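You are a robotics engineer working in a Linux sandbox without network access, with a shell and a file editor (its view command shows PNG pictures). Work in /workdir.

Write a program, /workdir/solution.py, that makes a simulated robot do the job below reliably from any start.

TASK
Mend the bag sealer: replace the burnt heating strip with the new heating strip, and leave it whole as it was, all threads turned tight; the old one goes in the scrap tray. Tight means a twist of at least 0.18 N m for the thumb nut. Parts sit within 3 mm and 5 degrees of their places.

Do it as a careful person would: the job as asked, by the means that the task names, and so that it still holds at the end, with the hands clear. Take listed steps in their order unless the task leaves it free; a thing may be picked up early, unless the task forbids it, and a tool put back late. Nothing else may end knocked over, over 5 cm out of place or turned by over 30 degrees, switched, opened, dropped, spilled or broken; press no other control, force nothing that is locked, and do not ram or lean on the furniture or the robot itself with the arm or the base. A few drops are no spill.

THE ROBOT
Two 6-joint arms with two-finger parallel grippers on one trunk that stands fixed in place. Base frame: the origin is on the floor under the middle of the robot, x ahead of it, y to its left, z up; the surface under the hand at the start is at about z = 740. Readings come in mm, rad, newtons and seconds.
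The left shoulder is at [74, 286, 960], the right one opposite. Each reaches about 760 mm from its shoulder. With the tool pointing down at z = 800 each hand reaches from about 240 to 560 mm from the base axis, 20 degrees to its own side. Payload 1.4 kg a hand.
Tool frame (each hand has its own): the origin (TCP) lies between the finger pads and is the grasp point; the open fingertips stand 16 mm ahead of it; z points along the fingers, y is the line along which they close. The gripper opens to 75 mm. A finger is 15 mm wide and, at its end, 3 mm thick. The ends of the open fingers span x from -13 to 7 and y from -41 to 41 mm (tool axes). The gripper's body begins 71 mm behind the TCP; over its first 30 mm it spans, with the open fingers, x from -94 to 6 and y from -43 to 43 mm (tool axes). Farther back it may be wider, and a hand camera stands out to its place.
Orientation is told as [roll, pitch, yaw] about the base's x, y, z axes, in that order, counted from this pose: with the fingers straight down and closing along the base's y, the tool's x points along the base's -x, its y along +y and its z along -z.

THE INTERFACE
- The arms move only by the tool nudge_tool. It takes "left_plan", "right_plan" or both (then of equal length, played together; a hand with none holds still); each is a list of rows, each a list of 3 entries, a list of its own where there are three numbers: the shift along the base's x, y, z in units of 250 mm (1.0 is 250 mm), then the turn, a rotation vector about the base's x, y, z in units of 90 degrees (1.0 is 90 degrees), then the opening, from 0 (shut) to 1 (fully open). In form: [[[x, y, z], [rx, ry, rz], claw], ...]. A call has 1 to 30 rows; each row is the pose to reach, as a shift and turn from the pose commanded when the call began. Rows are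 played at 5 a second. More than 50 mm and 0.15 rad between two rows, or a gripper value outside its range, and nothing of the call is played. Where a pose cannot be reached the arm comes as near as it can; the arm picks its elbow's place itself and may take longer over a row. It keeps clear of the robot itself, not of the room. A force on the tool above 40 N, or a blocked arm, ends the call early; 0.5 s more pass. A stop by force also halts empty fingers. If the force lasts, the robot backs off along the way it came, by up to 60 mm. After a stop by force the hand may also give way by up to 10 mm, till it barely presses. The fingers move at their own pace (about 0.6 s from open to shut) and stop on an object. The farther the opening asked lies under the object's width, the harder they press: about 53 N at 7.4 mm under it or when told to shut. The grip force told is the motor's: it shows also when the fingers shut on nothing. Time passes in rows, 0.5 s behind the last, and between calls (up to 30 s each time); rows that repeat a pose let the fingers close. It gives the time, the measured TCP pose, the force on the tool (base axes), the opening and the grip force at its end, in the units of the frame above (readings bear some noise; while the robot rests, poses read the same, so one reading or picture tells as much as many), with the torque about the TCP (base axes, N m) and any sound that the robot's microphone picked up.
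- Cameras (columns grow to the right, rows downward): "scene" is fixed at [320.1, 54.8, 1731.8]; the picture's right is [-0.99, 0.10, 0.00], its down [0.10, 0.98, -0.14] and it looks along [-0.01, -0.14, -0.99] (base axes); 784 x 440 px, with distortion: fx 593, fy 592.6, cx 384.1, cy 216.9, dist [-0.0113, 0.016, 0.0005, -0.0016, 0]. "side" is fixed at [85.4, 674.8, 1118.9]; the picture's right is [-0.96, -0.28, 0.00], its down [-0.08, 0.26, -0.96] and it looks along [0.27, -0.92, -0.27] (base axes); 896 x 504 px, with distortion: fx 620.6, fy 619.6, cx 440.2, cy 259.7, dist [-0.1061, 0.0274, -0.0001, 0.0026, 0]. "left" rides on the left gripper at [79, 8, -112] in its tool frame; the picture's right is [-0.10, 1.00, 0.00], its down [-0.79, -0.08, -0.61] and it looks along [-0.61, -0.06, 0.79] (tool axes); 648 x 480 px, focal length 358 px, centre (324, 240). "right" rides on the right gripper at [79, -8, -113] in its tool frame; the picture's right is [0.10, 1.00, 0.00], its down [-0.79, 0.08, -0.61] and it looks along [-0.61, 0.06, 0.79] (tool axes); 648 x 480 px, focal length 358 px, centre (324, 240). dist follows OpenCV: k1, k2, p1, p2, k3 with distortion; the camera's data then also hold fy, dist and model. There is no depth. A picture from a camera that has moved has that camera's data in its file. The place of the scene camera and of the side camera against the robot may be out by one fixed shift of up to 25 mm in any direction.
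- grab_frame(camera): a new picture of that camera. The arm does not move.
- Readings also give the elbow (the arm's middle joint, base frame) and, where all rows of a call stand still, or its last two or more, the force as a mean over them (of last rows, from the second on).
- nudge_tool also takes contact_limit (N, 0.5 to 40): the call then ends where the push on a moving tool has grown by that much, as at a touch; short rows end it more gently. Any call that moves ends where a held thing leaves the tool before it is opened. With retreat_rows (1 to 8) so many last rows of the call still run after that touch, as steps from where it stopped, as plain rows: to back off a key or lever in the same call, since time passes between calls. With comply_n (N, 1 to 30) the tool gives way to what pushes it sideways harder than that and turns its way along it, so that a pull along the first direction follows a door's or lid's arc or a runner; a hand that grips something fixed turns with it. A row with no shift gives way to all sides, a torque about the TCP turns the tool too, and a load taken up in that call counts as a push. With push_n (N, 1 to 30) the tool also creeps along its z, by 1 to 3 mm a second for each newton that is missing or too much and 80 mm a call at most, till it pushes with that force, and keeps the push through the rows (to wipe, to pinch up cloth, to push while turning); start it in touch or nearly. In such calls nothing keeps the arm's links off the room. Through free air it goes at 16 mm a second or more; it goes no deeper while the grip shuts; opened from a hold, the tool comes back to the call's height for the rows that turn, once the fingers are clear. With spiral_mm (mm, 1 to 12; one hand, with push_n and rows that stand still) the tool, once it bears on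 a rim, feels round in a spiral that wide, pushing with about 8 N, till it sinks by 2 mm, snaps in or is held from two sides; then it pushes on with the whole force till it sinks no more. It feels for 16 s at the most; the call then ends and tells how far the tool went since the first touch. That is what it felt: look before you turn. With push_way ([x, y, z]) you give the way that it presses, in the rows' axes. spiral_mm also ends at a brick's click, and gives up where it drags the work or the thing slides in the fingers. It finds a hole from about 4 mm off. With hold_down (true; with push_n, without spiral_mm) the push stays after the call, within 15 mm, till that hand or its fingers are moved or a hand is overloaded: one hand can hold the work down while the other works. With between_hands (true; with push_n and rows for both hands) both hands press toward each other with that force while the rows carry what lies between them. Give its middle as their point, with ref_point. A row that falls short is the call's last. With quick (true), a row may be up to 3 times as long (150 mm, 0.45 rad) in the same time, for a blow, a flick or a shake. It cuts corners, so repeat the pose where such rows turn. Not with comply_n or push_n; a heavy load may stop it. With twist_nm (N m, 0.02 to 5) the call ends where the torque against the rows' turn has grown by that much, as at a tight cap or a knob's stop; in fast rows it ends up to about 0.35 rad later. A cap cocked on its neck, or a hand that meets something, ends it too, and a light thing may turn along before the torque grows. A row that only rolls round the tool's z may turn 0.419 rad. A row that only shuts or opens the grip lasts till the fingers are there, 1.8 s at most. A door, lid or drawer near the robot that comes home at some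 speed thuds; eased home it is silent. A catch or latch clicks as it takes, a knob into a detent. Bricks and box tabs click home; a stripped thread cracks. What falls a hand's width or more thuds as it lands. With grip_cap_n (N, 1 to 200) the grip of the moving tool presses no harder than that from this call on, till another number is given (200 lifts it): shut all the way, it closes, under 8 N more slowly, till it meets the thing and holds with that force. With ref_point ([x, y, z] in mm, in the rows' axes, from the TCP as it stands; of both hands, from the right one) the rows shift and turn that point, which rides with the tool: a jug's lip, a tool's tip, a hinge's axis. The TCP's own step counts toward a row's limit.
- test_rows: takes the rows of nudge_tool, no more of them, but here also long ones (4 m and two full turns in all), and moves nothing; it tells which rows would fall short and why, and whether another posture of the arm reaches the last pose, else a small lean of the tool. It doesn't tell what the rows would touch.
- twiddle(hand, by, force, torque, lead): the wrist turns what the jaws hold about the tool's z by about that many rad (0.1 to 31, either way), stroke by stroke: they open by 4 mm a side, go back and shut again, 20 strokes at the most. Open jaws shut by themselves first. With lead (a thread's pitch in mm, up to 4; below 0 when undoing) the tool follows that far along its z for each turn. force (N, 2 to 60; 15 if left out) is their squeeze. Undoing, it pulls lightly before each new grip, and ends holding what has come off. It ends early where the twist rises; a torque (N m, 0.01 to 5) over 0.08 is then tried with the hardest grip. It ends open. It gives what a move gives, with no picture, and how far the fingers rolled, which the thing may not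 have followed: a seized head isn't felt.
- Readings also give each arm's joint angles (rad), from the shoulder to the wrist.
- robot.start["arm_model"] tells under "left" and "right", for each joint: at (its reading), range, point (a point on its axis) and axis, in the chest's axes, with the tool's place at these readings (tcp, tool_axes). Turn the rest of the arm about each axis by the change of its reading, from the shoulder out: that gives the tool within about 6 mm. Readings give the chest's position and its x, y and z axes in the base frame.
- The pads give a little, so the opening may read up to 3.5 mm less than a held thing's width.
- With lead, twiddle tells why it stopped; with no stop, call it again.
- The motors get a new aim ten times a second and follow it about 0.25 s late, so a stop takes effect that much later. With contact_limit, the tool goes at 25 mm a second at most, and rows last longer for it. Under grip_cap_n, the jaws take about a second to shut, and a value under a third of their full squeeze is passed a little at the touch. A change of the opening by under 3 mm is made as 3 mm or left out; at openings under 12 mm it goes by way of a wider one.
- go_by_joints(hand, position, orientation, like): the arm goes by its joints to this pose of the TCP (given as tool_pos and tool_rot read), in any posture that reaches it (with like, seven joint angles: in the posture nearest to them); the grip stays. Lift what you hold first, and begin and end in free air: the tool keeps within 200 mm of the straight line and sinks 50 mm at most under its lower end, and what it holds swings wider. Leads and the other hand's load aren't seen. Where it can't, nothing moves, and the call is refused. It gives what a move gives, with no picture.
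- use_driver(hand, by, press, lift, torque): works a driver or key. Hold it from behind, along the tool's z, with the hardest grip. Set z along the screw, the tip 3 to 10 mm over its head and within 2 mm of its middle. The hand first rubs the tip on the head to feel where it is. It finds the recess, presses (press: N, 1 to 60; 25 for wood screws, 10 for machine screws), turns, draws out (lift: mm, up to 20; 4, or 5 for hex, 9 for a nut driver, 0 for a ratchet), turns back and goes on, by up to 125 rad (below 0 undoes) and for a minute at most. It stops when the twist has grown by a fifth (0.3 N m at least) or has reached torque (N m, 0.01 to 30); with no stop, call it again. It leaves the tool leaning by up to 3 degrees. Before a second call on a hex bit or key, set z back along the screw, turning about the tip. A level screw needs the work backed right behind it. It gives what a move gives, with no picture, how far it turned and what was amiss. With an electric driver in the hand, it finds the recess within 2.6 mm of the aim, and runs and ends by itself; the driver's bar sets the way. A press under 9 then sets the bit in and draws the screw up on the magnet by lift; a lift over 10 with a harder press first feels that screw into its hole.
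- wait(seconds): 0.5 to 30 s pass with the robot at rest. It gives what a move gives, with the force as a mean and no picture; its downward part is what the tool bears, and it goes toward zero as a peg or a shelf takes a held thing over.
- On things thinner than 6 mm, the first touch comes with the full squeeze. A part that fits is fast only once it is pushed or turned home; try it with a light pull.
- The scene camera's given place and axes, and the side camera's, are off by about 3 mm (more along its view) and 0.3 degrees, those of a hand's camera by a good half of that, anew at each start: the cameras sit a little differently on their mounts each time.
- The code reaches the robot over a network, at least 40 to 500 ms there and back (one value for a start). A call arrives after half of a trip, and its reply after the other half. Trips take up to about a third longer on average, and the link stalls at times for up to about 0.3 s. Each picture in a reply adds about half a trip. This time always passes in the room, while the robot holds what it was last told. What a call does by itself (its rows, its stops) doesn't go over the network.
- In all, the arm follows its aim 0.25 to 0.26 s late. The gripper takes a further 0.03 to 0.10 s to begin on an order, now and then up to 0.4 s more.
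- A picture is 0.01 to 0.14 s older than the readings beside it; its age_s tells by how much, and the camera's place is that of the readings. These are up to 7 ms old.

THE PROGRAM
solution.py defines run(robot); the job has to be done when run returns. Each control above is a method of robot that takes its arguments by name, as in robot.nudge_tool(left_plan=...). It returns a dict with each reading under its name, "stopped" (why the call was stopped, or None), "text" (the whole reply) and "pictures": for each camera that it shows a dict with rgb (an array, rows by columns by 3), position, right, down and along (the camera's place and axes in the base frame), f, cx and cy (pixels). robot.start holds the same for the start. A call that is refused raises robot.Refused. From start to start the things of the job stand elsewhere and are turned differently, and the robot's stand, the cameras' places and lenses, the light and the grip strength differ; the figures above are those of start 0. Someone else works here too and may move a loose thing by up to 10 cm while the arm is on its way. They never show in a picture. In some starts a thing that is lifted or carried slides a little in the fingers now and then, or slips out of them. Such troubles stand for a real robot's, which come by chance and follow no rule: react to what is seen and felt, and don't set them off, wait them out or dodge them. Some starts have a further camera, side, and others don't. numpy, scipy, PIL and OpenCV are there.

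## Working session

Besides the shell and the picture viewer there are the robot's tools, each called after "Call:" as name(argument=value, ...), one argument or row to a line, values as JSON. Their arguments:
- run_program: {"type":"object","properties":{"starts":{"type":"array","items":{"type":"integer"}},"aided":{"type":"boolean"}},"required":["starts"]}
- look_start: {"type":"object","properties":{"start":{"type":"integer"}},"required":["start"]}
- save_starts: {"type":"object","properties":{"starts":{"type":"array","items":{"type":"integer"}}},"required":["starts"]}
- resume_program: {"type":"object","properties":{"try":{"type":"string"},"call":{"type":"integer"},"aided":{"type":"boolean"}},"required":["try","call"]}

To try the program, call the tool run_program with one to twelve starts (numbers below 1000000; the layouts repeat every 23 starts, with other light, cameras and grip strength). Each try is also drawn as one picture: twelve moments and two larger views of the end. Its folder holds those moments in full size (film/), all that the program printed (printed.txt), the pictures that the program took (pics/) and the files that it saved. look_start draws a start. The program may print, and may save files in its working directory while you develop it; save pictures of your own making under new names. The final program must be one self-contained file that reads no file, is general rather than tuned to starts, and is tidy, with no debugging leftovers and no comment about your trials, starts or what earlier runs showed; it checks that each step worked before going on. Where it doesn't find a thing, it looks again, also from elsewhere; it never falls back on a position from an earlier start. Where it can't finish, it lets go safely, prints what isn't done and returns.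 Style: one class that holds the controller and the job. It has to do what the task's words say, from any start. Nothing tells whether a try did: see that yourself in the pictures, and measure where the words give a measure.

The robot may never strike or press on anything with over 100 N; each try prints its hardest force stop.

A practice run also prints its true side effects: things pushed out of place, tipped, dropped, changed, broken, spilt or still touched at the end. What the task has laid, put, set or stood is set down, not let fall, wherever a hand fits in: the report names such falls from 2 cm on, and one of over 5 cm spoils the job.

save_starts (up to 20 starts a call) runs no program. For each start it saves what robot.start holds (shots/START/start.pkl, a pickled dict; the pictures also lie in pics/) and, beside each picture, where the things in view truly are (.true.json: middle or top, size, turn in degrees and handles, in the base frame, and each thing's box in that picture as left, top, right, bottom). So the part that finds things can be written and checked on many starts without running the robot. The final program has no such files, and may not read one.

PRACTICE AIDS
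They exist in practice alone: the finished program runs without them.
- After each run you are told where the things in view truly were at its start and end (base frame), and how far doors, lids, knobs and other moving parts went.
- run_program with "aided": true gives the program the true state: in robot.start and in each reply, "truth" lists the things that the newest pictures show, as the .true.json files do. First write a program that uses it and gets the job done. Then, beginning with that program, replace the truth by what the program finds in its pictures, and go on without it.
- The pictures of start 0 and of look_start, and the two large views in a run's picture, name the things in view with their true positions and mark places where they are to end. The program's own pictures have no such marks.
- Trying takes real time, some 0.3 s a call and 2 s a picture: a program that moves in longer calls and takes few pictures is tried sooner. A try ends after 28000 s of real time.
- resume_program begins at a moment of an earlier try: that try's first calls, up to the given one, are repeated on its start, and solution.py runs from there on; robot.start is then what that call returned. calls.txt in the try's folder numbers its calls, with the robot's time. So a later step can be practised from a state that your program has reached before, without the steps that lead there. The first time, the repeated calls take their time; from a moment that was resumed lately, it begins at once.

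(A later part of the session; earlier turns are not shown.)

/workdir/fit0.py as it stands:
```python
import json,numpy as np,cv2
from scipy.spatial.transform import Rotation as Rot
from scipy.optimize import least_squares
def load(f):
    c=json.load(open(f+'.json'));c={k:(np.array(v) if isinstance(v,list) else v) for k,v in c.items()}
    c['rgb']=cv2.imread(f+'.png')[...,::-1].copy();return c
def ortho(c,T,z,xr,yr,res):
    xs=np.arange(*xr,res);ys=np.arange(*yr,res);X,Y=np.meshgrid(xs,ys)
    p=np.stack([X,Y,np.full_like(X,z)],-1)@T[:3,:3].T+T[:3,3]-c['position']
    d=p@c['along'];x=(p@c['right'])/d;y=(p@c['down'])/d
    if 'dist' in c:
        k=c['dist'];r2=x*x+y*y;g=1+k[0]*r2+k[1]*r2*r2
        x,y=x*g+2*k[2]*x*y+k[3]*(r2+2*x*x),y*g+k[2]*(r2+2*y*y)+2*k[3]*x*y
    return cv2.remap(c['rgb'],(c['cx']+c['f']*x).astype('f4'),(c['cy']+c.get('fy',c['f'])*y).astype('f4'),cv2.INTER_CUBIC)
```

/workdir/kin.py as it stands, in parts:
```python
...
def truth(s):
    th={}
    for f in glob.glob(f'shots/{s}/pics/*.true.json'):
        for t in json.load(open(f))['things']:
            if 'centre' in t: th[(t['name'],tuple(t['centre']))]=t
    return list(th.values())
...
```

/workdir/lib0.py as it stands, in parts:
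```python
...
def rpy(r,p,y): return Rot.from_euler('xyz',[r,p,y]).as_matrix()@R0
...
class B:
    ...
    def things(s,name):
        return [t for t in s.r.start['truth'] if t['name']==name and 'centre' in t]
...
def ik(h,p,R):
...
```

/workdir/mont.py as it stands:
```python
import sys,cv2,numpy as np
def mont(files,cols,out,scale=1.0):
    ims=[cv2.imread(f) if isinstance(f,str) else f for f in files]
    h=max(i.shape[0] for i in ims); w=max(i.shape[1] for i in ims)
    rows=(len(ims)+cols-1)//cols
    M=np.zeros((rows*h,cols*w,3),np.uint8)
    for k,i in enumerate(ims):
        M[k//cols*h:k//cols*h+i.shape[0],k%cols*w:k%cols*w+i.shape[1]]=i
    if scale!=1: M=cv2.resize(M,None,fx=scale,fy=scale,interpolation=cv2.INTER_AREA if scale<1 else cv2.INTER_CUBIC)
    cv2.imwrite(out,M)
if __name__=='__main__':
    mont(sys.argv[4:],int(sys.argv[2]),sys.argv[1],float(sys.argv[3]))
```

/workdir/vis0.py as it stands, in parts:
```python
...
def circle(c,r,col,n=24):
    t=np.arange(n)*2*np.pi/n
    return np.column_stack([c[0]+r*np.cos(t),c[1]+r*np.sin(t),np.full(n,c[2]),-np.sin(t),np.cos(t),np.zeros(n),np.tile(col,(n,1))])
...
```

Call:
run_program(
  starts=[4,8,9,13,16,17],
  aided=true,
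)

```text
start 4: the program ran to its end; ended at 61 s after 47 calls; force stops 0; side effects: none; picture: runs/008_start4/film.png
truly, at the start (base frame, mm): bag sealer middle [442.0, -47.0, 803.0], turned -97.0 degrees; new heating strip middle [243.0, -80.0, 748.0], turned 88.0 degrees; strip cover middle [450.0, -20.0, 823.0], turned -97.0 degrees; thumb nut middle [463.0, 87.0, 836.0], turned -97.0 degrees; thumb nut middle [436.0, -127.0, 836.0], turned -97.0 degrees; scrap tray top [344.0, 268.0, 744.0], turned 178.0 degrees; sealer arm middle [410.0, -319.0, 958.0], turned to 140.0 degrees (shut 0.0, open 140.0); spares tray middle [248.0, -53.0, 748.0], turned -90.0 degrees; scrap tray middle [344.0, 268.0, 748.0], turned 178.0 degrees
truly, at the end (base frame, mm): bag sealer middle [442.0, -47.0, 803.0], turned -97.0 degrees; new heating strip middle [243.0, -80.0, 748.0], turned 88.0 degrees; strip cover middle [450.0, -20.0, 823.0], turned -97.0 degrees; thumb nut middle [463.0, 87.0, 836.0], turned -97.0 degrees; thumb nut middle [436.0, -127.0, 836.0], turned -97.0 degrees; burnt heating strip middle [450.0, -20.0, 821.0], turned -97.0 degrees; scrap tray top [344.0, 268.0, 744.0], turned 178.0 degrees; sealer arm middle [410.0, -319.0, 958.0], turned to 140.0 degrees (shut 0.0, open 140.0); scrap tray middle [344.0, 268.0, 748.0], turned 178.0 degrees; spares tray middle [248.0, -53.0, 748.0], turned -90.0 degrees
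truly, parts that move: sealer arm turns from 0 (shut) to 140 (open) degrees: 140 at the start, 140 to 140 on the way, 140 at the end

start 8: the program ran to its end; ended at 69 s after 49 calls; force stops 0; side effects: none; picture: runs/008_start8/film.png
truly, at the start (base frame, mm): bag sealer middle [466.0, -62.0, 803.0], turned -75.0 degrees; new heating strip middle [288.0, -2.0, 748.0], turned -88.0 degrees; strip cover middle [462.0, -34.0, 823.0], turned -75.0 degrees; thumb nut middle [435.0, 70.0, 836.0], turned -75.0 degrees; thumb nut middle [490.0, -139.0, 836.0], turned -75.0 degrees; scrap tray top [383.0, 276.0, 744.0], turned -176.0 degrees; spares tray middle [284.0, -27.0, 748.0], turned -97.0 degrees; sealer arm middle [539.0, -327.0, 958.0], turned to 140.0 degrees (shut 0.0, open 140.0); scrap tray middle [383.0, 276.0, 748.0], turned -176.0 degrees
truly, at the end (base frame, mm): bag sealer middle [451.0, -63.0, 803.0], turned -69.0 degrees; new heating strip middle [288.0, -2.0, 748.0], turned -88.0 degrees; strip cover middle [445.0, -35.0, 823.0], turned -69.0 degrees; thumb nut middle [407.0, 66.0, 836.0], turned -69.0 degrees; thumb nut middle [483.0, -136.0, 836.0], turned -69.0 degrees; scrap tray top [383.0, 276.0, 744.0], turned -176.0 degrees; scrap tray middle [383.0, 276.0, 748.0], turned -176.0 degrees; sealer arm middle [552.0, -318.0, 958.0], turned to 140.0 degrees (shut 0.0, open 140.0); spares tray middle [284.0, -27.0, 748.0], turned -97.0 degrees
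truly, parts that move: sealer arm turns from 0 (shut) to 140 (open) degrees: 140 at the start, 140 to 140 on the way, 140 at the end

start 9: the program ran to its end; ended at 72 s after 43 calls; force stops 0; side effects: none; picture: runs/008_start9/film.png
truly, at the start (base frame, mm): bag sealer middle [434.0, -133.0, 803.0], turned -99.0 degrees; new heating strip middle [178.0, -143.0, 744.0], turned 90.0 degrees; strip cover middle [443.0, -106.0, 823.0], turned -99.0 degrees; thumb nut middle [460.0, 0.0, 836.0], turned -99.0 degrees; thumb nut middle [425.0, -213.0, 836.0], turned -99.0 degrees; scrap tray top [326.0, 144.0, 744.0], turned -178.0 degrees; spares tray middle [271.0, -161.0, 748.0], turned -92.0 degrees; sealer arm middle [394.0, -405.0, 958.0], turned to 140.0 degrees (shut 0.0, open 140.0); scrap tray middle [326.0, 144.0, 748.0], turned -178.0 degrees; bag sealer leaflet middle [676.0, -97.0, 873.0], turned -81.0 degrees
truly, at the end (base frame, mm): bag sealer middle [434.0, -133.0, 803.0], turned -99.0 degrees; new heating strip middle [178.0, -143.0, 744.0], turned 90.0 degrees; strip cover middle [443.0, -106.0, 823.0], turned -99.0 degrees; thumb nut middle [460.0, 0.0, 836.0], turned -99.0 degrees; thumb nut middle [425.0, -213.0, 836.0], turned -99.0 degrees; scrap tray top [326.0, 144.0, 744.0], turned -178.0 degrees; sealer arm middle [394.0, -405.0, 958.0], turned to 140.0 degrees (shut 0.0, open 140.0); spares tray middle [271.0, -161.0, 748.0], turned -92.0 degrees; scrap tray middle [326.0, 144.0, 748.0], turned -178.0 degrees
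truly, parts that move: sealer arm turns from 0 (shut) to 140 (open) degrees: 140 at the start, 140 to 140 on the way, 140 at the end

start 13: the program ran to its end; ended at 57 s after 43 calls; force stops 0; side effects: none; picture: runs/008_start13/film.png
truly, at the start (base frame, mm): bag sealer middle [473.0, -109.0, 803.0], turned -80.0 degrees; new heating strip middle [254.0, -210.0, 748.0], turned -85.0 degrees; strip cover middle [472.0, -81.0, 823.0], turned -80.0 degrees; thumb nut middle [454.0, 26.0, 836.0], turned -80.0 degrees; thumb nut middle [490.0, -187.0, 836.0], turned -80.0 degrees; scrap tray top [385.0, 193.0, 744.0], turned -175.0 degrees; spares tray middle [249.0, -211.0, 748.0], turned -85.0 degrees; scrap tray middle [385.0, 193.0, 748.0], turned -175.0 degrees; sealer arm middle [523.0, -379.0, 958.0], turned to 140.0 degrees (shut 0.0, open 140.0); bag sealer leaflet middle [676.0, -152.0, 873.0], turned -87.0 degrees
truly, at the end (base frame, mm): bag sealer middle [473.0, -109.0, 803.0], turned -80.0 degrees; new heating strip middle [254.0, -210.0, 748.0], turned -85.0 degrees; strip cover middle [472.0, -81.0, 823.0], turned -80.0 degrees; thumb nut middle [454.0, 26.0, 836.0], turned -80.0 degrees; thumb nut middle [490.0, -187.0, 836.0], turned -80.0 degrees; burnt heating strip middle [472.0, -81.0, 821.0], turned -80.0 degrees; scrap tray top [385.0, 193.0, 744.0], turned -175.0 degrees; spares tray middle [249.0, -211.0, 748.0], turned -85.0 degrees; sealer arm middle [523.0, -379.0, 958.0], turned to 140.0 degrees (shut 0.0, open 140.0); scrap tray middle [385.0, 193.0, 748.0], turned -175.0 degrees
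truly, parts that move: sealer arm turns from 0 (shut) to 140 (open) degrees: 140 at the start, 140 to 140 on the way, 140 at the end

start 16: the program ran to its end; ended at 61 s after 45 calls; force stops 0; side effects: none; picture: runs/008_start16/film.png
truly, at the start (base frame, mm): bag sealer middle [443.0, -125.0, 803.0], turned -69.0 degrees; new heating strip middle [261.0, -130.0, 748.0], turned -85.0 degrees; strip cover middle [437.0, -98.0, 823.0], turned -69.0 degrees; thumb nut middle [399.0, 3.0, 836.0], turned -69.0 degrees; thumb nut middle [476.0, -199.0, 836.0], turned -69.0 degrees; scrap tray top [338.0, 145.0, 744.0], turned -172.0 degrees; scrap tray middle [338.0, 145.0, 748.0], turned -172.0 degrees; sealer arm middle [545.0, -380.0, 958.0], turned to 140.0 degrees (shut 0.0, open 140.0); spares tray middle [256.0, -131.0, 748.0], turned -85.0 degrees; bag sealer leaflet middle [679.0, -91.0, 873.0], turned -95.0 degrees
truly, at the end (base frame, mm): bag sealer middle [443.0, -125.0, 803.0], turned -69.0 degrees; new heating strip middle [261.0, -130.0, 748.0], turned -85.0 degrees; strip cover middle [437.0, -98.0, 823.0], turned -69.0 degrees; thumb nut middle [399.0, 3.0, 836.0], turned -69.0 degrees; thumb nut middle [476.0, -199.0, 836.0], turned -69.0 degrees; burnt heating strip middle [437.0, -98.0, 821.0], turned -69.0 degrees; scrap tray top [338.0, 145.0, 744.0], turned -172.0 degrees; sealer arm middle [545.0, -380.0, 958.0], turned to 140.0 degrees (shut 0.0, open 140.0); spares tray middle [256.0, -131.0, 748.0], turned -85.0 degrees; scrap tray middle [338.0, 145.0, 748.0], turned -172.0 degrees
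truly, parts that move: sealer arm turns from 0 (shut) to 140 (open) degrees: 140 at the start, 140 to 140 on the way, 140 at the end

start 17: the program ran to its end; ended at 56 s after 47 calls; force stops 0; side effects: none; picture: runs/008_start17/film.png
truly, at the start (base frame, mm): bag sealer middle [445.0, -23.0, 803.0], turned -84.0 degrees; new heating strip middle [267.0, -30.0, 748.0], turned 94.0 degrees; strip cover middle [445.0, 6.0, 823.0], turned -84.0 degrees; thumb nut middle [433.0, 113.0, 836.0], turned -84.0 degrees; thumb nut middle [457.0, -102.0, 836.0], turned -84.0 degrees; scrap tray top [461.0, 255.0, 744.0], turned 172.0 degrees; sealer arm middle [479.0, -295.0, 958.0], turned to 140.0 degrees (shut 0.0, open 140.0); spares tray middle [298.0, 2.0, 748.0], turned -90.0 degrees; scrap tray middle [461.0, 255.0, 748.0], turned 172.0 degrees
truly, at the end (base frame, mm): bag sealer middle [445.0, -23.0, 803.0], turned -84.0 degrees; new heating strip middle [267.0, -30.0, 748.0], turned 94.0 degrees; strip cover middle [445.0, 6.0, 823.0], turned -84.0 degrees; thumb nut middle [433.0, 113.0, 836.0], turned -84.0 degrees; thumb nut middle [457.0, -102.0, 836.0], turned -84.0 degrees; burnt heating strip middle [445.0, 6.0, 821.0], turned -84.0 degrees; scrap tray top [461.0, 255.0, 744.0], turned 172.0 degrees; sealer arm middle [479.0, -295.0, 958.0], turned to 140.0 degrees (shut 0.0, open 140.0); scrap tray middle [461.0, 255.0, 748.0], turned 172.0 degrees; spares tray middle [298.0, 2.0, 748.0], turned -90.0 degrees
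truly, parts that move: sealer arm turns from 0 (shut) to 140 (open) degrees: 140 at the start, 140 to 140 on the way, 140 at the end
```

```bash
cd /workdir; ls runs
```

```text
003_start2
004_start2
005_start2
005_start5
006_start2
007_start2
008_start13
008_start16
008_start17
008_start4
008_start8
008_start9
```

```bash
cd /workdir; python3 - <<'E'
import pickle,numpy as np
L=pickle.load(open('runs/008_start8/log.pkl','rb'))
last=None
for i,(n,kw,o) in enumerate(L):
    s=[(t['centre'],t['yaw']) for t in o['truth'] if t['name']=='bag sealer']
    if s and s!=last or (n!='grab_frame' and o['stopped']):
        h='left' if 'left_plan' in kw else 'right'
        print(i+1,n,h,s,o.get(h+'_tool_pos'),o.get(h+'_tool_rot'),o.get(h+'_force'),o['stopped'],o.get('left_tool_pos'))
        if n!='grab_frame': print('   prev',L[i-2][2].get(h+'_tool_pos'),L[i-2][2].get(h+'_tool_rot'),[l for l in o['text'].split('\n') if not l.startswith(('left_','right_','chest'))])
    last=s or last
E
```

```text
1 nudge_tool left [([466.0, -62.0, 803.0], -75.0)] [228.4, 377.8, 987.7] [0.002, 0.016, -0.003] [-0.7, 0.6, 0.1] None [228.4, 377.8, 987.7]
   prev [286.5, 62.0, 935.9] [-0.176, -0.237, -1.335] ['time: 2.7', "left joints allow a turn about the tool's z of: [1.745, -2.618]"]
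44 nudge_tool left [([463.0, -62.0, 803.0], -74.0)] [455.1, 48.0, 833.9] [0.039, 0.068, -1.314] [5.6, -0.9, -0.6] None [455.1, 48.0, 833.9]
   prev [505.1, -16.1, 888.9] [0.19, -0.248, -1.332] ['time: 61.3', 'left hand out of reach, approached as far as the arm can: row 3 (row 3: joint 4 at its end (1 is at the shoulder); short by 15.0 mm and 0.07 rad)', "left joints allow a turn about the tool's z of: [1.396, 0.0]"]
45 grab_frame right [([462.0, -62.0, 803.0], -74.0)] None None None None None
46 nudge_tool left [([451.0, -63.0, 803.0], -69.0)] [391.1, 58.9, 889.1] [-0.162, -0.243, -1.337] [2.1, -0.7, 0.5] None [391.1, 58.9, 889.1]
   prev [455.1, 48.0, 833.9] [0.039, 0.068, -1.314] ['time: 63.4', "left joints allow a turn about the tool's z of: [1.222, -2.967]"]
```

```bash
cd /workdir; python3 - <<'E'
import pickle,numpy as np
L=pickle.load(open('runs/008_start8/log.pkl','rb'))
for i in range(37,44):
    n,kw,o=L[i]
    if n=='nudge_tool':
        r=kw['left_plan'];print(i+1,len(r),np.round(np.array(r[-1][0])*250,1),np.round(np.array(r[-1][1])*np.pi/2,3),o['left_tool_pos'],o['left_tool_rot'],o['left_joint angles'],[l for l in o['text'].split('\n') if not l.startswith(('left_','right_','chest','left joi'))])
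E
```

```text
38 8 [-1.9 -1.   0.4] [-0.216 -0.15   0.783] [427.7, 71.3, 866.6] [-0.017, -0.492, -0.557] [0.55, 0.419, 0.0, 1.808, 0.421, 1.55, -0.007] ['time: 55.0']
40 5 [ 7.3 -1.3  4.4] [0.273 0.41  0.011] [437.5, 70.7, 870.9] [0.009, -0.016, -0.55] [0.55, 0.918, 0.0, 0.927, 1.281, 1.58, 0.0] ['time: 57.0']
42 7 [  9.  -44.2   0.1] [ 0.008  0.017 -0.764] [505.1, -16.1, 888.9] [0.19, -0.248, -1.332] [0.665, 1.134, 0.0, 0.45, 1.246, 1.571, -0.642] ['time: 59.5']
44 4 [-58.6  42.6 -27.9] [ 0.193  0.244 -0.005] [455.1, 48.0, 833.9] [0.039, 0.068, -1.314] [0.651, 1.114, 0.0, 0.721, 1.337, 1.644, -0.663] ['time: 61.3', 'left hand out of reach, approached as far as the arm can: row 3 (row 3: joint 4 at its end (1 is at the shoulder); short by 15.0 mm and 0.07 rad)']
```

```bash
cd /workdir; python3 - <<'E'
import pickle,numpy as np
exec(open('lib0.py').read())
L=pickle.load(open('runs/008_start8/log.pkl','rb'))
print(L[41][2]['text']); print(L[41][1]['left_plan'])
print(ik('left',[446.5,26.7,871],rpy(0,0,-75*D)))
c=L[42][2]['pictures']['left']; print(c['position'],c['along'])
import cv2
cv2.imwrite('v/a.png',np.hstack([L[40][2]['pictures']['left']['rgb'],c['rgb']])[...,::-1])
E
```

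```text
time: 59.5
left_tool_pos: [505.1, -16.1, 888.9]
left_tool_rot: [0.19, -0.248, -1.332]
left_force: [-8.0, 6.4, 4.7]
left_moment: [-0.09, -0.11, -0.1]
left_grip_width: 45.0
left_finger_force: 0.1
left_joint angles: [0.665, 1.134, 0.0, 0.45, 1.246, 1.571, -0.642]
left_elbow: [263.8, 140.0, 1071.9]
right_tool_pos: [228.8, -350.4, 992.2]
right_tool_rot: [-0.009, -0.003, -0.004]
right_force: [0.3, -0.1, -0.2]
right_moment: [0.03, 0.01, -0.01]
right_grip_width: 45.0
right_finger_force: 0.1
right_joint angles: [-0.227, -0.208, 0.0, 1.962, 1.382, 1.578, -0.223]
right_elbow: [26.0, -291.8, 1218.0]
left joints allow a turn about the tool's z of: [1.396, 0.0]
chest position: [-0.0, -0.1, 960.0]
chest axes: [[1.0, 0.0, 0.0], [0.0, 1.0, 0.0], [0.0, 0.0, 1.0]]
[[[0.0059722222222222095, -0.029494444444444445, 6.666666666668182e-05], [0.000812673361097663, 0.0018229679979383984, -0.08101227943259902], 0.6], [[0.011944444444444419, -0.05898888888888889, 0.00013333333333336364], [0.001625346722195326, 0.0036459359958767967, -0.16202455886519804], 0.6], [[0.01791666666666663, -0.08848333333333333, 0.00020000000000004546], [0.002438020083292989, 0.005468903993815195, -0.24303683829779704], 0.6], [[0.023888888888888838, -0.11797777777777778, 0.0002666666666667273], [0.003250693444390652, 0.007291871991753593, -0.3240491177303961], 0.6], [[0.029861111111111047, -0.14747222222222223, 0.00033333333333340916], [0.0040633668054883155, 0.009114839989691991, -0.40506139716299516], 0.6], [[0.03583333333333326, -0.17696666666666666, 0.00040000000000009093], [0.004876040166585978, 0.01093780798763039, -0.4860736765955941], 0.6], [[0.03583333333333326, -0.17696666666666666, 0.00040000000000009093], [0.004876040166585978, 0.01093780798763039, -0.4860736765955941], 0.6]]
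[-0.67064843  1.12805718  0.53049312  1.48304236  0.          0.63834851
  5.42513684]
[469.4  79.7 979.4] [ 0.2849 -0.7475 -0.6001]
```

View /workdir/v/a.png

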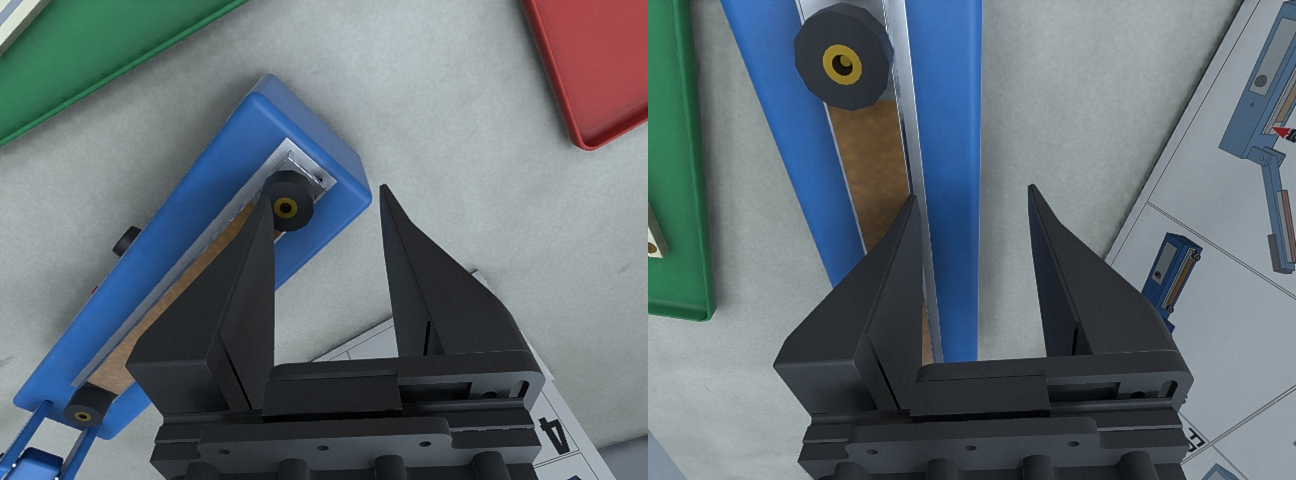

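```bash
cd /workdir
python3 - <<'E'
from fit0 import *
from mont import mont
import glob
from kin import truth
ims=[]
for s in (4,8,9,13,16,17):
    f=sorted(glob.glob(f'runs/008_start{s}/pics/*scene.png'))[1][:-4]
    c=load(f); o=ortho(c,np.eye(4),745,(100,720),(-760,520),2.)
    ims.append(np.ascontiguousarray(o.transpose(1,0,2)[::-1,::-1,::-1]))
mont(ims,2,'v/a.png')
E
```

```text
(no output)
```

View /workdir/v/a.png

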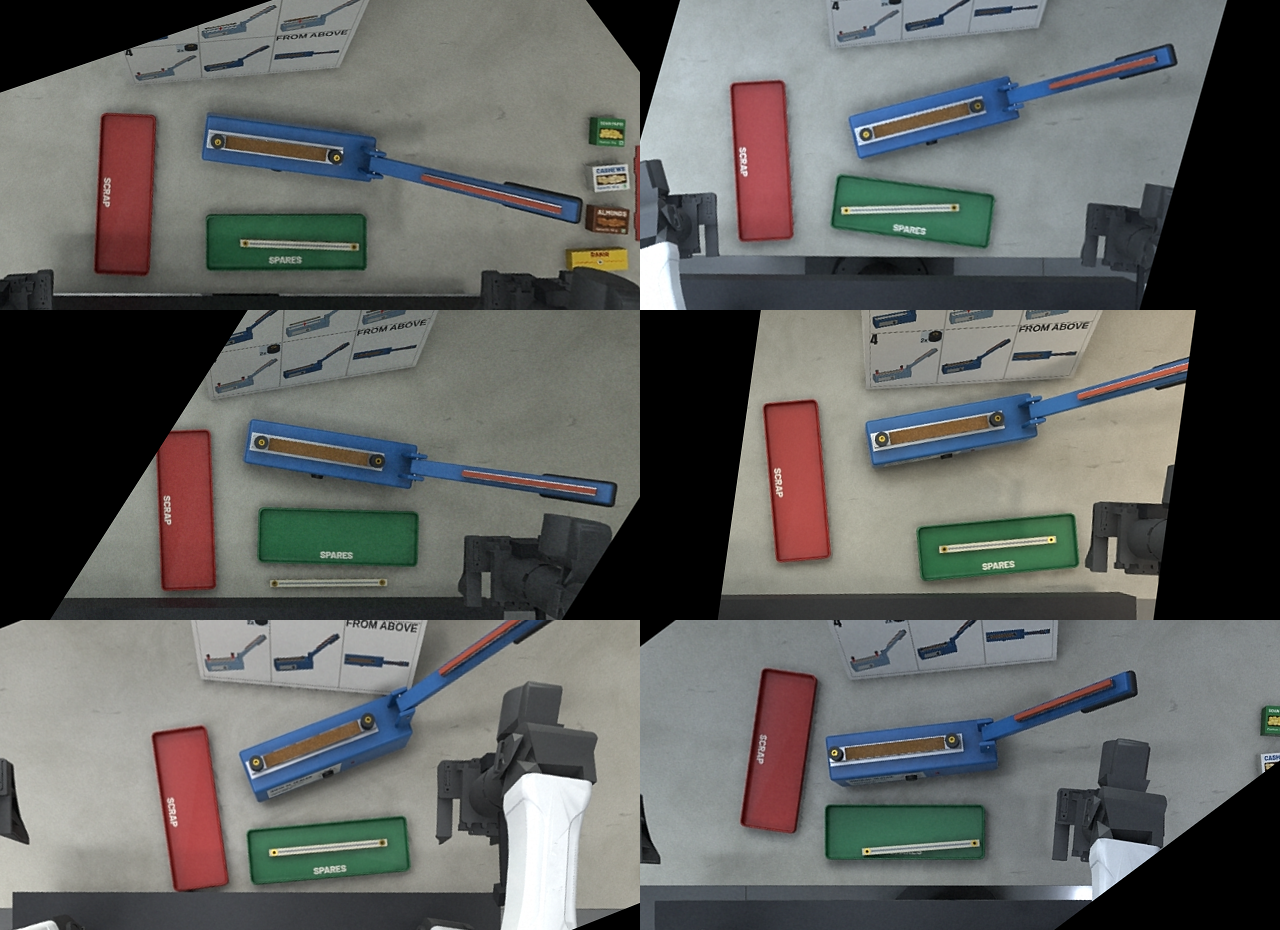

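```bash
cd /workdir; cat > src/a_vision.py <<'E'
"""Replace the heating strip of an impulse bag sealer with two soft arms.

Poses are 4 x 4 matrices in the base frame, in mm. A part's own frame lies in the
middle of its top face, x along the part; the sealer's lies on its rail, x away from
the hinge.
"""
from types import SimpleNamespace

import cv2
import numpy as np
from scipy.spatial.transform import Rotation

DEG = np.pi / 180
UP = np.array([0.0, 0.0, 1.0])

# Sizes of the things.
TABLE = 740.0
RAIL = 77.0                  # the sealer's rail over the table
STUD_X, STUD_TOP = 108.0, 22.0
PITCH = 0.8

# Weights of red, green and blue that are higher inside an edge than outside it.
METAL, BLUE, BRASS, BROWN = (1, 0, -0.5), (-1, 0, 1), (0.5, 0.5, -1), (1, 0, -1)
LIGHT, DARK = (0.5, 0.3, 0.2), (-0.3, -0.4, -0.3)

DIM = dict(ra=127., rb=17., ba=93., bb=11.5, bz=12., hw=42., hf=132., hr=188., hz=-2., rr=5., ring=5.5, nz=26., st=22., sr=2.5, nr=12.75)

# ---------------------------------------------------------------- geometry

def turn(vector):
    return Rotation.from_rotvec(vector).as_matrix()


def turn_of(matrix):
    return Rotation.from_matrix(matrix).as_rotvec()


def frame(point=(0, 0, 0), axes=None):
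    pose = np.eye(4)
    pose[:3, 3] = point
    if axes is not None:
        pose[:3, :3] = axes
    return pose


def flat(point, yaw):
    return frame(point, turn([0, 0, yaw]))


def inv(pose):
    return frame(-pose[:3, :3].T @ pose[:3, 3], pose[:3, :3].T)


def at(pose, points):
    return np.asarray(points, float) @ pose[:3, :3].T + pose[:3, 3]


def yaw_of(pose):
    return np.arctan2(pose[1, 0], pose[0, 0])


def wrap(angle):
    return (angle + np.pi) % (2 * np.pi) - np.pi


def ramp(value, low, high):
    return np.clip((value - low) / (high - low), 0, 1).astype(np.float32)


def box(xs, ys, zs):
    return np.array([(x, y, z) for x in xs for y in ys for z in zs], float)


def drum(x, radius, zs):
    return np.array([(x + radius * np.cos(a), radius * np.sin(a), z)
                     for a in np.arange(12) * 30 * DEG for z in zs])


# ---------------------------------------------------------------- pictures

def make_view(picture):
    """A picture with its colour cast and brightness evened out, and its camera."""
    rgb = np.asarray(picture["rgb"], np.float32)
    some = rgb[::4, ::4].reshape(-1, 3)
    some = some[(np.ptp(some, axis=1) < 0.25 * some.max(1)) & (some.max(1) < 245)]
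    grey = np.median(some[some.sum(1) >= np.median(some.sum(1))], axis=0)
    axes = np.column_stack([picture["right"], picture["down"], picture["along"]])
    return SimpleNamespace(
        rgb=cv2.GaussianBlur(rgb * (160 / grey).astype(np.float32), (0, 0), 0.7),
        pose=frame(picture["position"], Rotation.from_matrix(axes).as_matrix()),
        focal=np.array([picture["f"], picture.get("fy", picture["f"])]),
        centre=np.array([picture["cx"], picture["cy"]]) + CENTRE,
        dist=picture.get("dist"), blind=np.zeros(rgb.shape[:2], np.uint8))

CENTRE = -0.5

def project(view, points):
    local = at(inv(view.pose), points)
    xy = local[..., :2] / np.maximum(local[..., 2:], 1.0)
    if view.dist is not None:
        k1, k2, p1, p2, k3 = view.dist
        xy = np.clip(xy, -1.3, 1.3)
        x, y, r2 = xy[..., 0], xy[..., 1], (xy ** 2).sum(-1)
        gain = 1 + k1 * r2 + k2 * r2 ** 2 + k3 * r2 ** 3
        xy = np.stack([x * gain + 2 * p1 * x * y + p2 * (r2 + 2 * x * x),
                       y * gain + 2 * p2 * x * y + p1 * (r2 + 2 * y * y)], -1)
    return view.centre + view.focal * xy


def sample(image, pixels, outside=0, how=cv2.INTER_LINEAR):
    pixels = np.clip(pixels, -99, 9999).astype(np.float32)
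    return cv2.remap(image, pixels[..., 0], pixels[..., 1], how, borderValue=(outside,) * 3)


def shade(view, hulls, margin=2):
    """The view's blind pixels, with those that the given convex bodies cover."""
    mask = np.zeros_like(view.blind)
    for points in hulls:
        corners = np.clip(project(view, points), -9999, 9999).round().astype(np.int32)
        cv2.fillConvexPoly(mask, cv2.convexHull(corners), 1)
    return view.blind | cv2.dilate(mask, np.ones((2 * margin + 1,) * 2, np.uint8))


def finger_hulls(width):
    """Points around each finger and the gripper's body, in the tool frame."""
    finger = np.array([(7, 0, 16), (-3, 0, 16), (7, 3, 16), (-3, 3, 16), (-55, 0, -32), (-55, 14, -32),
                       (7, 0, -60), (7, 38, -58), (7, 30, -36), (-60, 0, -60), (-60, 38, -58)], float)
    finger[:, 1] += width / 2
    return [finger, finger * (1, -1, 1), box((-94, 8), (-62, 62), (-90, -52))]


def colours(rgb):
    """How much each pixel looks like each material, from 0 to 1."""
    r, g, b = np.moveaxis(rgb, -1, 0)
    red, yellow = (r - g) / (r + 10), (g - b) / (g + 10)
    light = (r + g + b) / 3
    grey = ramp(np.ptp(rgb, axis=-1) / (light + 25), 0.3, 0.18)
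    return dict(
        blue=ramp((b - r) / (b + 10), 0.22, 0.42) * ramp(b - g, 0, 10),
        red=ramp(red, 0.36, 0.48),
        green=ramp((g - r) / (g + 10), 0.2, 0.35) * ramp(g - b, 0, 10),
        brown=ramp(red, 0.1, 0.2) * ramp(red, 0.48, 0.4) * ramp(yellow, 0.1, 0.2),
        brass=ramp(yellow, 0.2, 0.4) * ramp(red, 0.3, 0.22) * ramp(red, -0.08, 0.0),
        dark=ramp(light, 115, 85) * grey,
        pale=ramp(light, 85, 125) * grey,
        light=(light / 160).astype(np.float32))


def top_view(view, height, middle, half, cell):
    """The level plane at that height seen from above: places, colours, and what is seen."""
    xs, ys = (m + np.arange(-h, h + 1e-6, cell) for m, h in zip(middle, np.broadcast_to(half, 2)))
    places = np.stack([*np.meshgrid(xs, ys, indexing="ij"), np.full((len(xs), len(ys)), height)], -1)
    pixels = project(view, places)
    return places, sample(view.rgb, pixels), sample(view.blind, pixels, 1, cv2.INTER_NEAREST) == 0


def search(view, pattern, height, middle, half, yaws, cell):
    """Where a flat pattern fits best: its pose and its score, from 0 to 1.

    A pattern lists (colour, weight, zone); a zone tells which (x, y) belong to it.
    """
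    size = pattern["size"] // cell * cell
    places, rgb, seen = top_view(view, height, middle[:2], np.add(half, size), cell)
    maps = {name: value * seen for name, value in colours(rgb).items()}
    u, v = np.meshgrid(*[np.arange(-size, size + 1e-6, cell)] * 2, indexing="ij")
    best = (None, -np.inf)
    for yaw in yaws:
        x, y = u * np.cos(yaw) + v * np.sin(yaw), v * np.cos(yaw) - u * np.sin(yaw)
        kernels = {}
        for name, weight, zone in pattern["zones"]:
            inside = zone(x, y)
            kernels[name] = kernels.get(name, 0) + inside * np.float32(weight / max(inside.sum(), 1))
        score = sum(cv2.matchTemplate(maps[name], kernel, cv2.TM_CCORR) for name, kernel in kernels.items())
        i, j = np.unravel_index(score.argmax(), score.shape)
        if score[i, j] > best[1]:
            best = flat(places[i + len(u) // 2, j + len(u) // 2], yaw), float(score[i, j])
    return best


def patch(x0, x1, half):
    return lambda x, y: (x >= x0) & (x <= x1) & (abs(y) <= half)


def border(inner, outer):
    return lambda x, y: outer(x, y) & ~inner(x, y)


SEALER = dict(size=190, zones=[
    ("blue", 0.7, border(patch(-127, 140, 17), patch(-145, 130, 32))),
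    ("blue", 0.15, patch(-145, -127, 20)), ("blue", 0.15, patch(-185, -145, 35)),
    ("blue", -0.7, patch(-127, 127, 17)), ("blue", -0.15, patch(-127, -110, 17)),
    ("blue", -0.15, patch(140, 165, 40))])


# ---------------------------------------------------------------- fitting a model's edges

def line(start, end, colour, step=3.0, radius=0.0):
    """Edge samples (point, tangent, colour, radius); seen from above, the inside is on the left."""
    start, end = np.array(start, float), np.array(end, float)
    length = np.linalg.norm(end - start)
    count = max(2, int(length / step))
    return np.array([[*start + (end - start) * (i + 0.5) / count, *(end - start) / length, *colour, radius]
                     for i in range(count)])


def outline(a, b, z, colour):
    return np.vstack([line((1 - a, -b, z), (a - 1, -b, z), colour), line((a, 1 - b, z), (a, b - 1, z), colour, 1.5),
                      line((a - 1, b, z), (1 - a, b, z), colour), line((-a, b - 1, z), (-a, 1 - b, z), colour, 1.5)])


def ring(x, z, radius, colour, count=24):
    return np.array([[x + radius * np.cos(a), radius * np.sin(a), z, -np.sin(a), np.cos(a), 0, *colour, 0]
                     for a in np.arange(count) * 2 * np.pi / count])


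def find_edges(view, edges, pose, reach):
    """For each edge sample: its pixel, its normal, how far along that the edge is, and how sharp."""
    points = at(pose, edges[:, :3])
    pixels = project(view, points)
    along = project(view, points + 0.5 * edges[:, 3:6] @ pose[:3, :3].T) - pixels
    along /= np.linalg.norm(along, axis=1, keepdims=True) + 1e-9
    normal = along[:, ::-1] * (-1, 1)
    bulge = edges[:, 9] * view.focal[0] / np.maximum(at(inv(view.pose), points)[:, 2], 1.0)
    pixels = pixels + normal * bulge[:, None]
    steps = np.arange(-reach - 1.5, reach + 1.6, 0.5)
    across = pixels[:, None] + normal[:, None] * steps[:, None]
    profile = sum(sample(view.rgb, across + k * along[:, None], how=cv2.INTER_CUBIC) for k in (-1, 0, 1)) / 3
    value = (profile * edges[:, None, 6:9]).sum(-1)
    fall, steps = value[:, :-2] - value[:, 2:], steps[1:-1]
    rows = np.arange(len(edges))
    peak = 1 + np.argmax((fall * np.exp(-0.3 * (steps / reach) ** 2))[:, 1:-1], axis=1)
    before, top, after = (fall[rows, peak + k] for k in (-1, 0, 1))
    offset = steps[peak] + 0.25 * np.clip((before - after) / np.minimum(before - 2 * top + after, -1e-6), -2, 2)
    inside = np.all((pixels > reach + 3) & (pixels < np.array(view.blind.shape[::-1]) - reach - 4), axis=1)
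    return pixels, normal, offset, np.where(top >= np.maximum(before, after) - 0.3, top, 0), inside


def fit(view, model, guess, spread, about=None, reaches=(9, 6, 4, 3, 2, 2), prior=None):
    """Move a model till its edges lie on the picture's.

    model(pose) lists (edges, convex bodies that may hide them). spread holds how far the
    pose may be off: three shifts and three turns in its own axes, about the given point.
    """
    pivot = frame((0, 0, 0) if about is None else about)
    spread, change = np.array(spread, float), np.zeros(6)

    def moved(change):
        return guess @ pivot @ frame(change[:3], turn(change[3:])) @ inv(pivot)

    for reach in reaches:
        pose, groups = moved(change), model(moved(change))
        edges = np.vstack([group for group, _ in groups])
        pixels, normal, offset, sharp, shown = find_edges(view, edges, pose, reach)
        first = 0
        for group, hulls in groups:
            mask = shade(view, [at(pose, hull) for hull in hulls])
            shown[first:first + len(group)] &= sample(mask, pixels[None, first:first + len(group)], 1, cv2.INTER_NEAREST)[0] == 0
            first += len(group)

        def across(change):
            return (project(view, at(moved(change), edges[:, :3])) * normal).sum(1)

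        goal = across(change) + offset
        slopes = np.column_stack([(across(change + 1e-4 * e) - goal + offset) / 1e-4 for e in np.eye(6)])
        for softness in (0.6, 0.3, 0.2, 0.2):
            miss = across(change) - goal
            weight = shown * ramp(sharp, 3, 10) / (1 + (miss / (softness * reach)) ** 2) ** 2 / (0.25 * reach) ** 2
            stiffness = slopes.T @ (slopes * weight[:, None]) + np.diag(spread ** -2)
            change = change - np.linalg.solve(stiffness, slopes.T @ (weight * miss) + change / spread ** 2)
    miss = across(change) - goal
    good = shown & (sharp > 4) & (abs(miss) < 0.8)
    return SimpleNamespace(pose=moved(change), count=int(good.sum()), share=good.sum() / max(shown.sum(), 1),
                           doubt=np.sqrt(np.diag(np.linalg.inv(stiffness))),
                           change=change, pixels=pixels, good=good, shown=shown, miss=miss, edges=edges, sharp=sharp)


def sealer_model(view, stack, nuts, hiding=()):
    """The sealer's edges. stack: the bar that lies on top, if any; nuts: each end's nut top, or None."""
    def model(pose):
        d = SimpleNamespace(**DIM)
        eye = at(inv(pose), view.pose[:3, 3])
        others = [at(inv(pose), hull) for hull in hiding]
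        tall = [drum(end * STUD_X, 13.5, (top - 14, top)) if top else drum(end * STUD_X, 3, (0, STUD_TOP))
                for end, top in nuts.items()]
        bar = {None: [], "strip": [box((-119, 119), (-8, 8), (0, 9))], "cover": [box((-124, 124), (-13, 13), (1, 12))]}[stack]
        hinge = [box((-195, -150), (-25, 25), (0, 50))]
        groups = [(outline(d.ra, d.rb, 0, METAL), others + tall + bar)]
        z, w = d.hz - d.rr, d.hw - d.rr
        rims = [line((-150, -w, z), (120, -w, z), BLUE, 5, d.rr)] if eye[1] > -d.hw - 25 else []
        rims += [line((120, w, z), (-150, w, z), BLUE, 5, d.rr)] if eye[1] < d.hw + 25 else []
        rims = [r for r in rims if abs(eye[1]) < d.hw or r[0, 1] * eye[1] < 0]
        rims += [line((d.hf - d.rr, -32, z), (d.hf - d.rr, 32, z), BLUE, 3, d.rr)] if eye[0] < d.hf else []
        groups.append((np.vstack(rims), others + tall + bar + hinge))
        for end, top in nuts.items():
            x, foot = end * STUD_X, {None: 1, "strip": 11, "cover": 14}[stack]
            if top:
                groups.append((ring(x, top + d.nz - 26, d.ring, BRASS), others))
            else:
                groups.append((np.vstack([line((x, 0, foot), (x, 0, d.st - 1), BRASS, 1.2, d.sr),
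                                          line((x, 0, d.st - 1), (x, 0, foot), BRASS, 1.2, d.sr)]), others))
        if stack == "cover" and BAND:
            groups.append((outline(d.ba, d.bb, d.bz, BROWN), others + tall))
        return groups
    return model
BAND = True
E
cat > dev.py <<'E'
import pickle,sys,json,glob
exec(open('src/a_vision.py').read())
from mont import mont
from kin import truth
R0=np.diag([-1.,1,-1])
def toolpose(o,h): return frame(o[h+'_tool_pos'],Rotation.from_euler('xyz',o[h+'_tool_rot']).as_matrix()@R0)
def views(run,cams=('left','right')):
    L=pickle.load(open(f'runs/{run}/log.pkl','rb'));st=None
    for i,(n,kw,o) in enumerate(L):
        if n!='grab_frame':
            if 'left_tool_pos' in o: st=o
            continue
        h=kw['camera']
        if h not in cams: continue
        v=make_view(o['pictures'][h]);v.hand=h;v.i=i+1;v.truth=o.get('truth')
        if h in('left','right'):
            v.tool=toolpose(st,h);v.q=np.array(st[h+'_joint angles']);v.width=st[h+'_grip_width']
            v.blind=shade(v,[at(v.tool,x) for x in finger_hulls(v.width)],5)
        yield v
def truesealer(s):
    T=truth(s);n=sorted([np.array(t['centre']) for t in T if t['name']=='thumb nut'],key=lambda p:p[1])
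    c=(n[0]+n[1]+np.array([t['centre'] for t in T if t['name']=='strip cover'][0]))/3;d=n[1]-n[0]
    return flat((c[0],c[1],817),np.arctan2(d[1],d[0]))
def draw(v,fs,sc=1,crop=None):
    im=np.clip(v.rgb[...,::-1]*1.1,0,255).astype('u1');im[v.blind>0,2]=np.maximum(im[v.blind>0,2],90)
    im=cv2.resize(im,None,fx=sc,fy=sc,interpolation=cv2.INTER_CUBIC)
    for f in fs:
        for p,g,s in zip((f.pixels+.5)*sc-.5,f.good,f.shown):
            if s: cv2.circle(im,(int(p[0]*16),int(p[1]*16)),12,(0,255,0) if g else (0,0,255),-1,cv2.LINE_AA,4)
    if crop: x,y,w,h=[int(k*sc) for k in crop];im=im[y:y+h,x:x+w]
    return im
E
cat > t1.py <<'E'
exec(open('dev.py').read())
import time
ims=[];out=[]
for s in (4,8,9,13,16,17):
    S=truesealer(s)
    for v in views(f'008_start{s}'):
        if s==8 and v.i>42: continue
        t=time.time()
        G,sc=search(v,SEALER,817,S[:3,3],25,yaw_of(S)+np.arange(-10,10.1,1)*DEG,2)
        ab=at(inv(G),v.tool[:3,3])*[1,0,0]
        f=fit(v,sealer_model(v,'cover',{1:26,-1:26}),G,(5,5,5,.06,.06,.06),ab)
        out.append((s,v.i,f.pose,ab))
        if s in(4,) or f.share<.6: print(s,v.i,v.hand,round(sc,2),f.count,round(f.share,2),np.round(f.change[:3],1),np.round(f.change[3:]/DEG,1),np.round(f.doubt[3:]/DEG,2),round(time.time()-t,2))
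        if s==4 and len(ims)<20: ims.append(draw(v,[f],1)[:400])
pickle.dump(out,open('t1.pkl','wb'))
mont([ims[i] for i in(0,2,4,6,10,12)],3,'v/a.png')
E
python3 t1.py
```

```text
4 6 right 0.78 276 0.88 [-0.3  2.   2.6] [ 1.6 -2.   0.2] [0.16 0.11 0.05] 0.12
4 8 right 0.63 217 0.89 [-1.   0.5  0.3] [ 0.8 -2.5  1.4] [0.14 0.09 0.05] 0.1
4 10 right 0.58 200 0.9 [ 0.9 -0.8 -0.8] [ 1.  -3.   1.3] [0.16 0.21 0.05] 0.08
4 12 right 0.59 161 0.85 [-1.2  2.1  2.4] [ 1.6 -2.4  4.5] [0.1  0.23 0.18] 0.07
4 14 right 0.49 256 0.88 [-1.   1.4  1.7] [ 0.5 -2.3  1.8] [0.13 0.07 0.06] 0.09
4 16 right 0.72 162 0.86 [-0.7 -0.8 -1.4] [ 0.6 -2.8  1. ] [0.19 0.11 0.04] 0.09
4 18 right 0.49 228 0.88 [-1.2 -0.1 -0.9] [ 1.4 -1.4  0.1] [0.14 0.24 0.04] 0.09
4 20 right 0.45 210 0.87 [-0.9  0.2 -1.1] [ 1.2 -1.4 -0.9] [0.15 0.23 0.04] 0.11
4 22 right 0.75 276 0.91 [ 1.1 -0.   0.2] [ 1.1 -3.2  0.3] [0.13 0.12 0.02] 0.11
4 24 right 0.15 107 0.91 [-10.1   5.1   5. ] [ 2.1 -1.7 -3.4] [0.12 0.3  0.23] 0.11
4 29 left 0.62 300 0.89 [0.7 0.6 2.5] [ 0.9  0.7 -1.2] [0.11 0.13 0.07] 0.12
4 31 left 0.42 205 0.62 [-1.4  1.3  2.2] [ 1.2  1.1 -2.5] [0.14 0.2  0.13] 0.12
4 33 left 0.24 166 0.92 [-0.8  1.   0.7] [ 1.8  2.  -3.9] [0.11 0.2  0.15] 0.12
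4 35 left 0.27 97 0.61 [ 3.2 -0.4  1.6] [ 1.6  2.  -1.8] [0.19 0.55 0.26] 0.13
4 37 left 0.23 205 0.59 [5.4 0.1 1.2] [ 0.3  0.3 -4.7] [0.11 0.15 0.15] 0.11
4 39 left 0.47 219 0.85 [-2.8  1.   1.3] [ 1.2  2.8 -1.7] [0.14 0.16 0.07] 0.09
4 41 left 0.34 242 0.94 [-2.  -0.1  0.2] [1.2 2.7 0.7] [0.13 0.19 0.03] 0.09
4 43 left 0.32 230 0.92 [0.  0.1 0.2] [1.1 2.2 0.6] [0.14 0.25 0.03] 0.07
4 45 left 0.6 336 0.91 [-0.3 -1.   1. ] [-0.   2.1 -0.3] [0.12 0.12 0.02] 0.09
8 33 left 0.37 28 0.26 [ 0.6  2.1 -1.8] [-1.1  1.6  2.4] [1.77 2.55 1.1 ] 0.11
8 39 left 0.31 86 0.53 [1.9 3.4 3.3] [ 0.9  1.9 -1.1] [0.44 1.33 0.99] 0.08
9 37 left 0.28 102 0.54 [3.1 0.3 3.7] [ 1.2  1.9 -0.3] [0.17 0.31 0.11] 0.07
16 37 left 0.25 100 0.6 [ 2.5 -2.1  6. ] [-2.9  1.6  0.7] [0.17 0.53 0.24] 0.11
16 39 left 0.24 86 0.53 [2.9 0.1 7. ] [-0.9  1.3 -4.8] [0.21 0.28 0.18] 0.13
17 24 right 0.14 90 0.58 [-2.5  2.2  2.2] [ 1.1  1.1 -5.4] [0.13 0.54 0.56] 0.11
```

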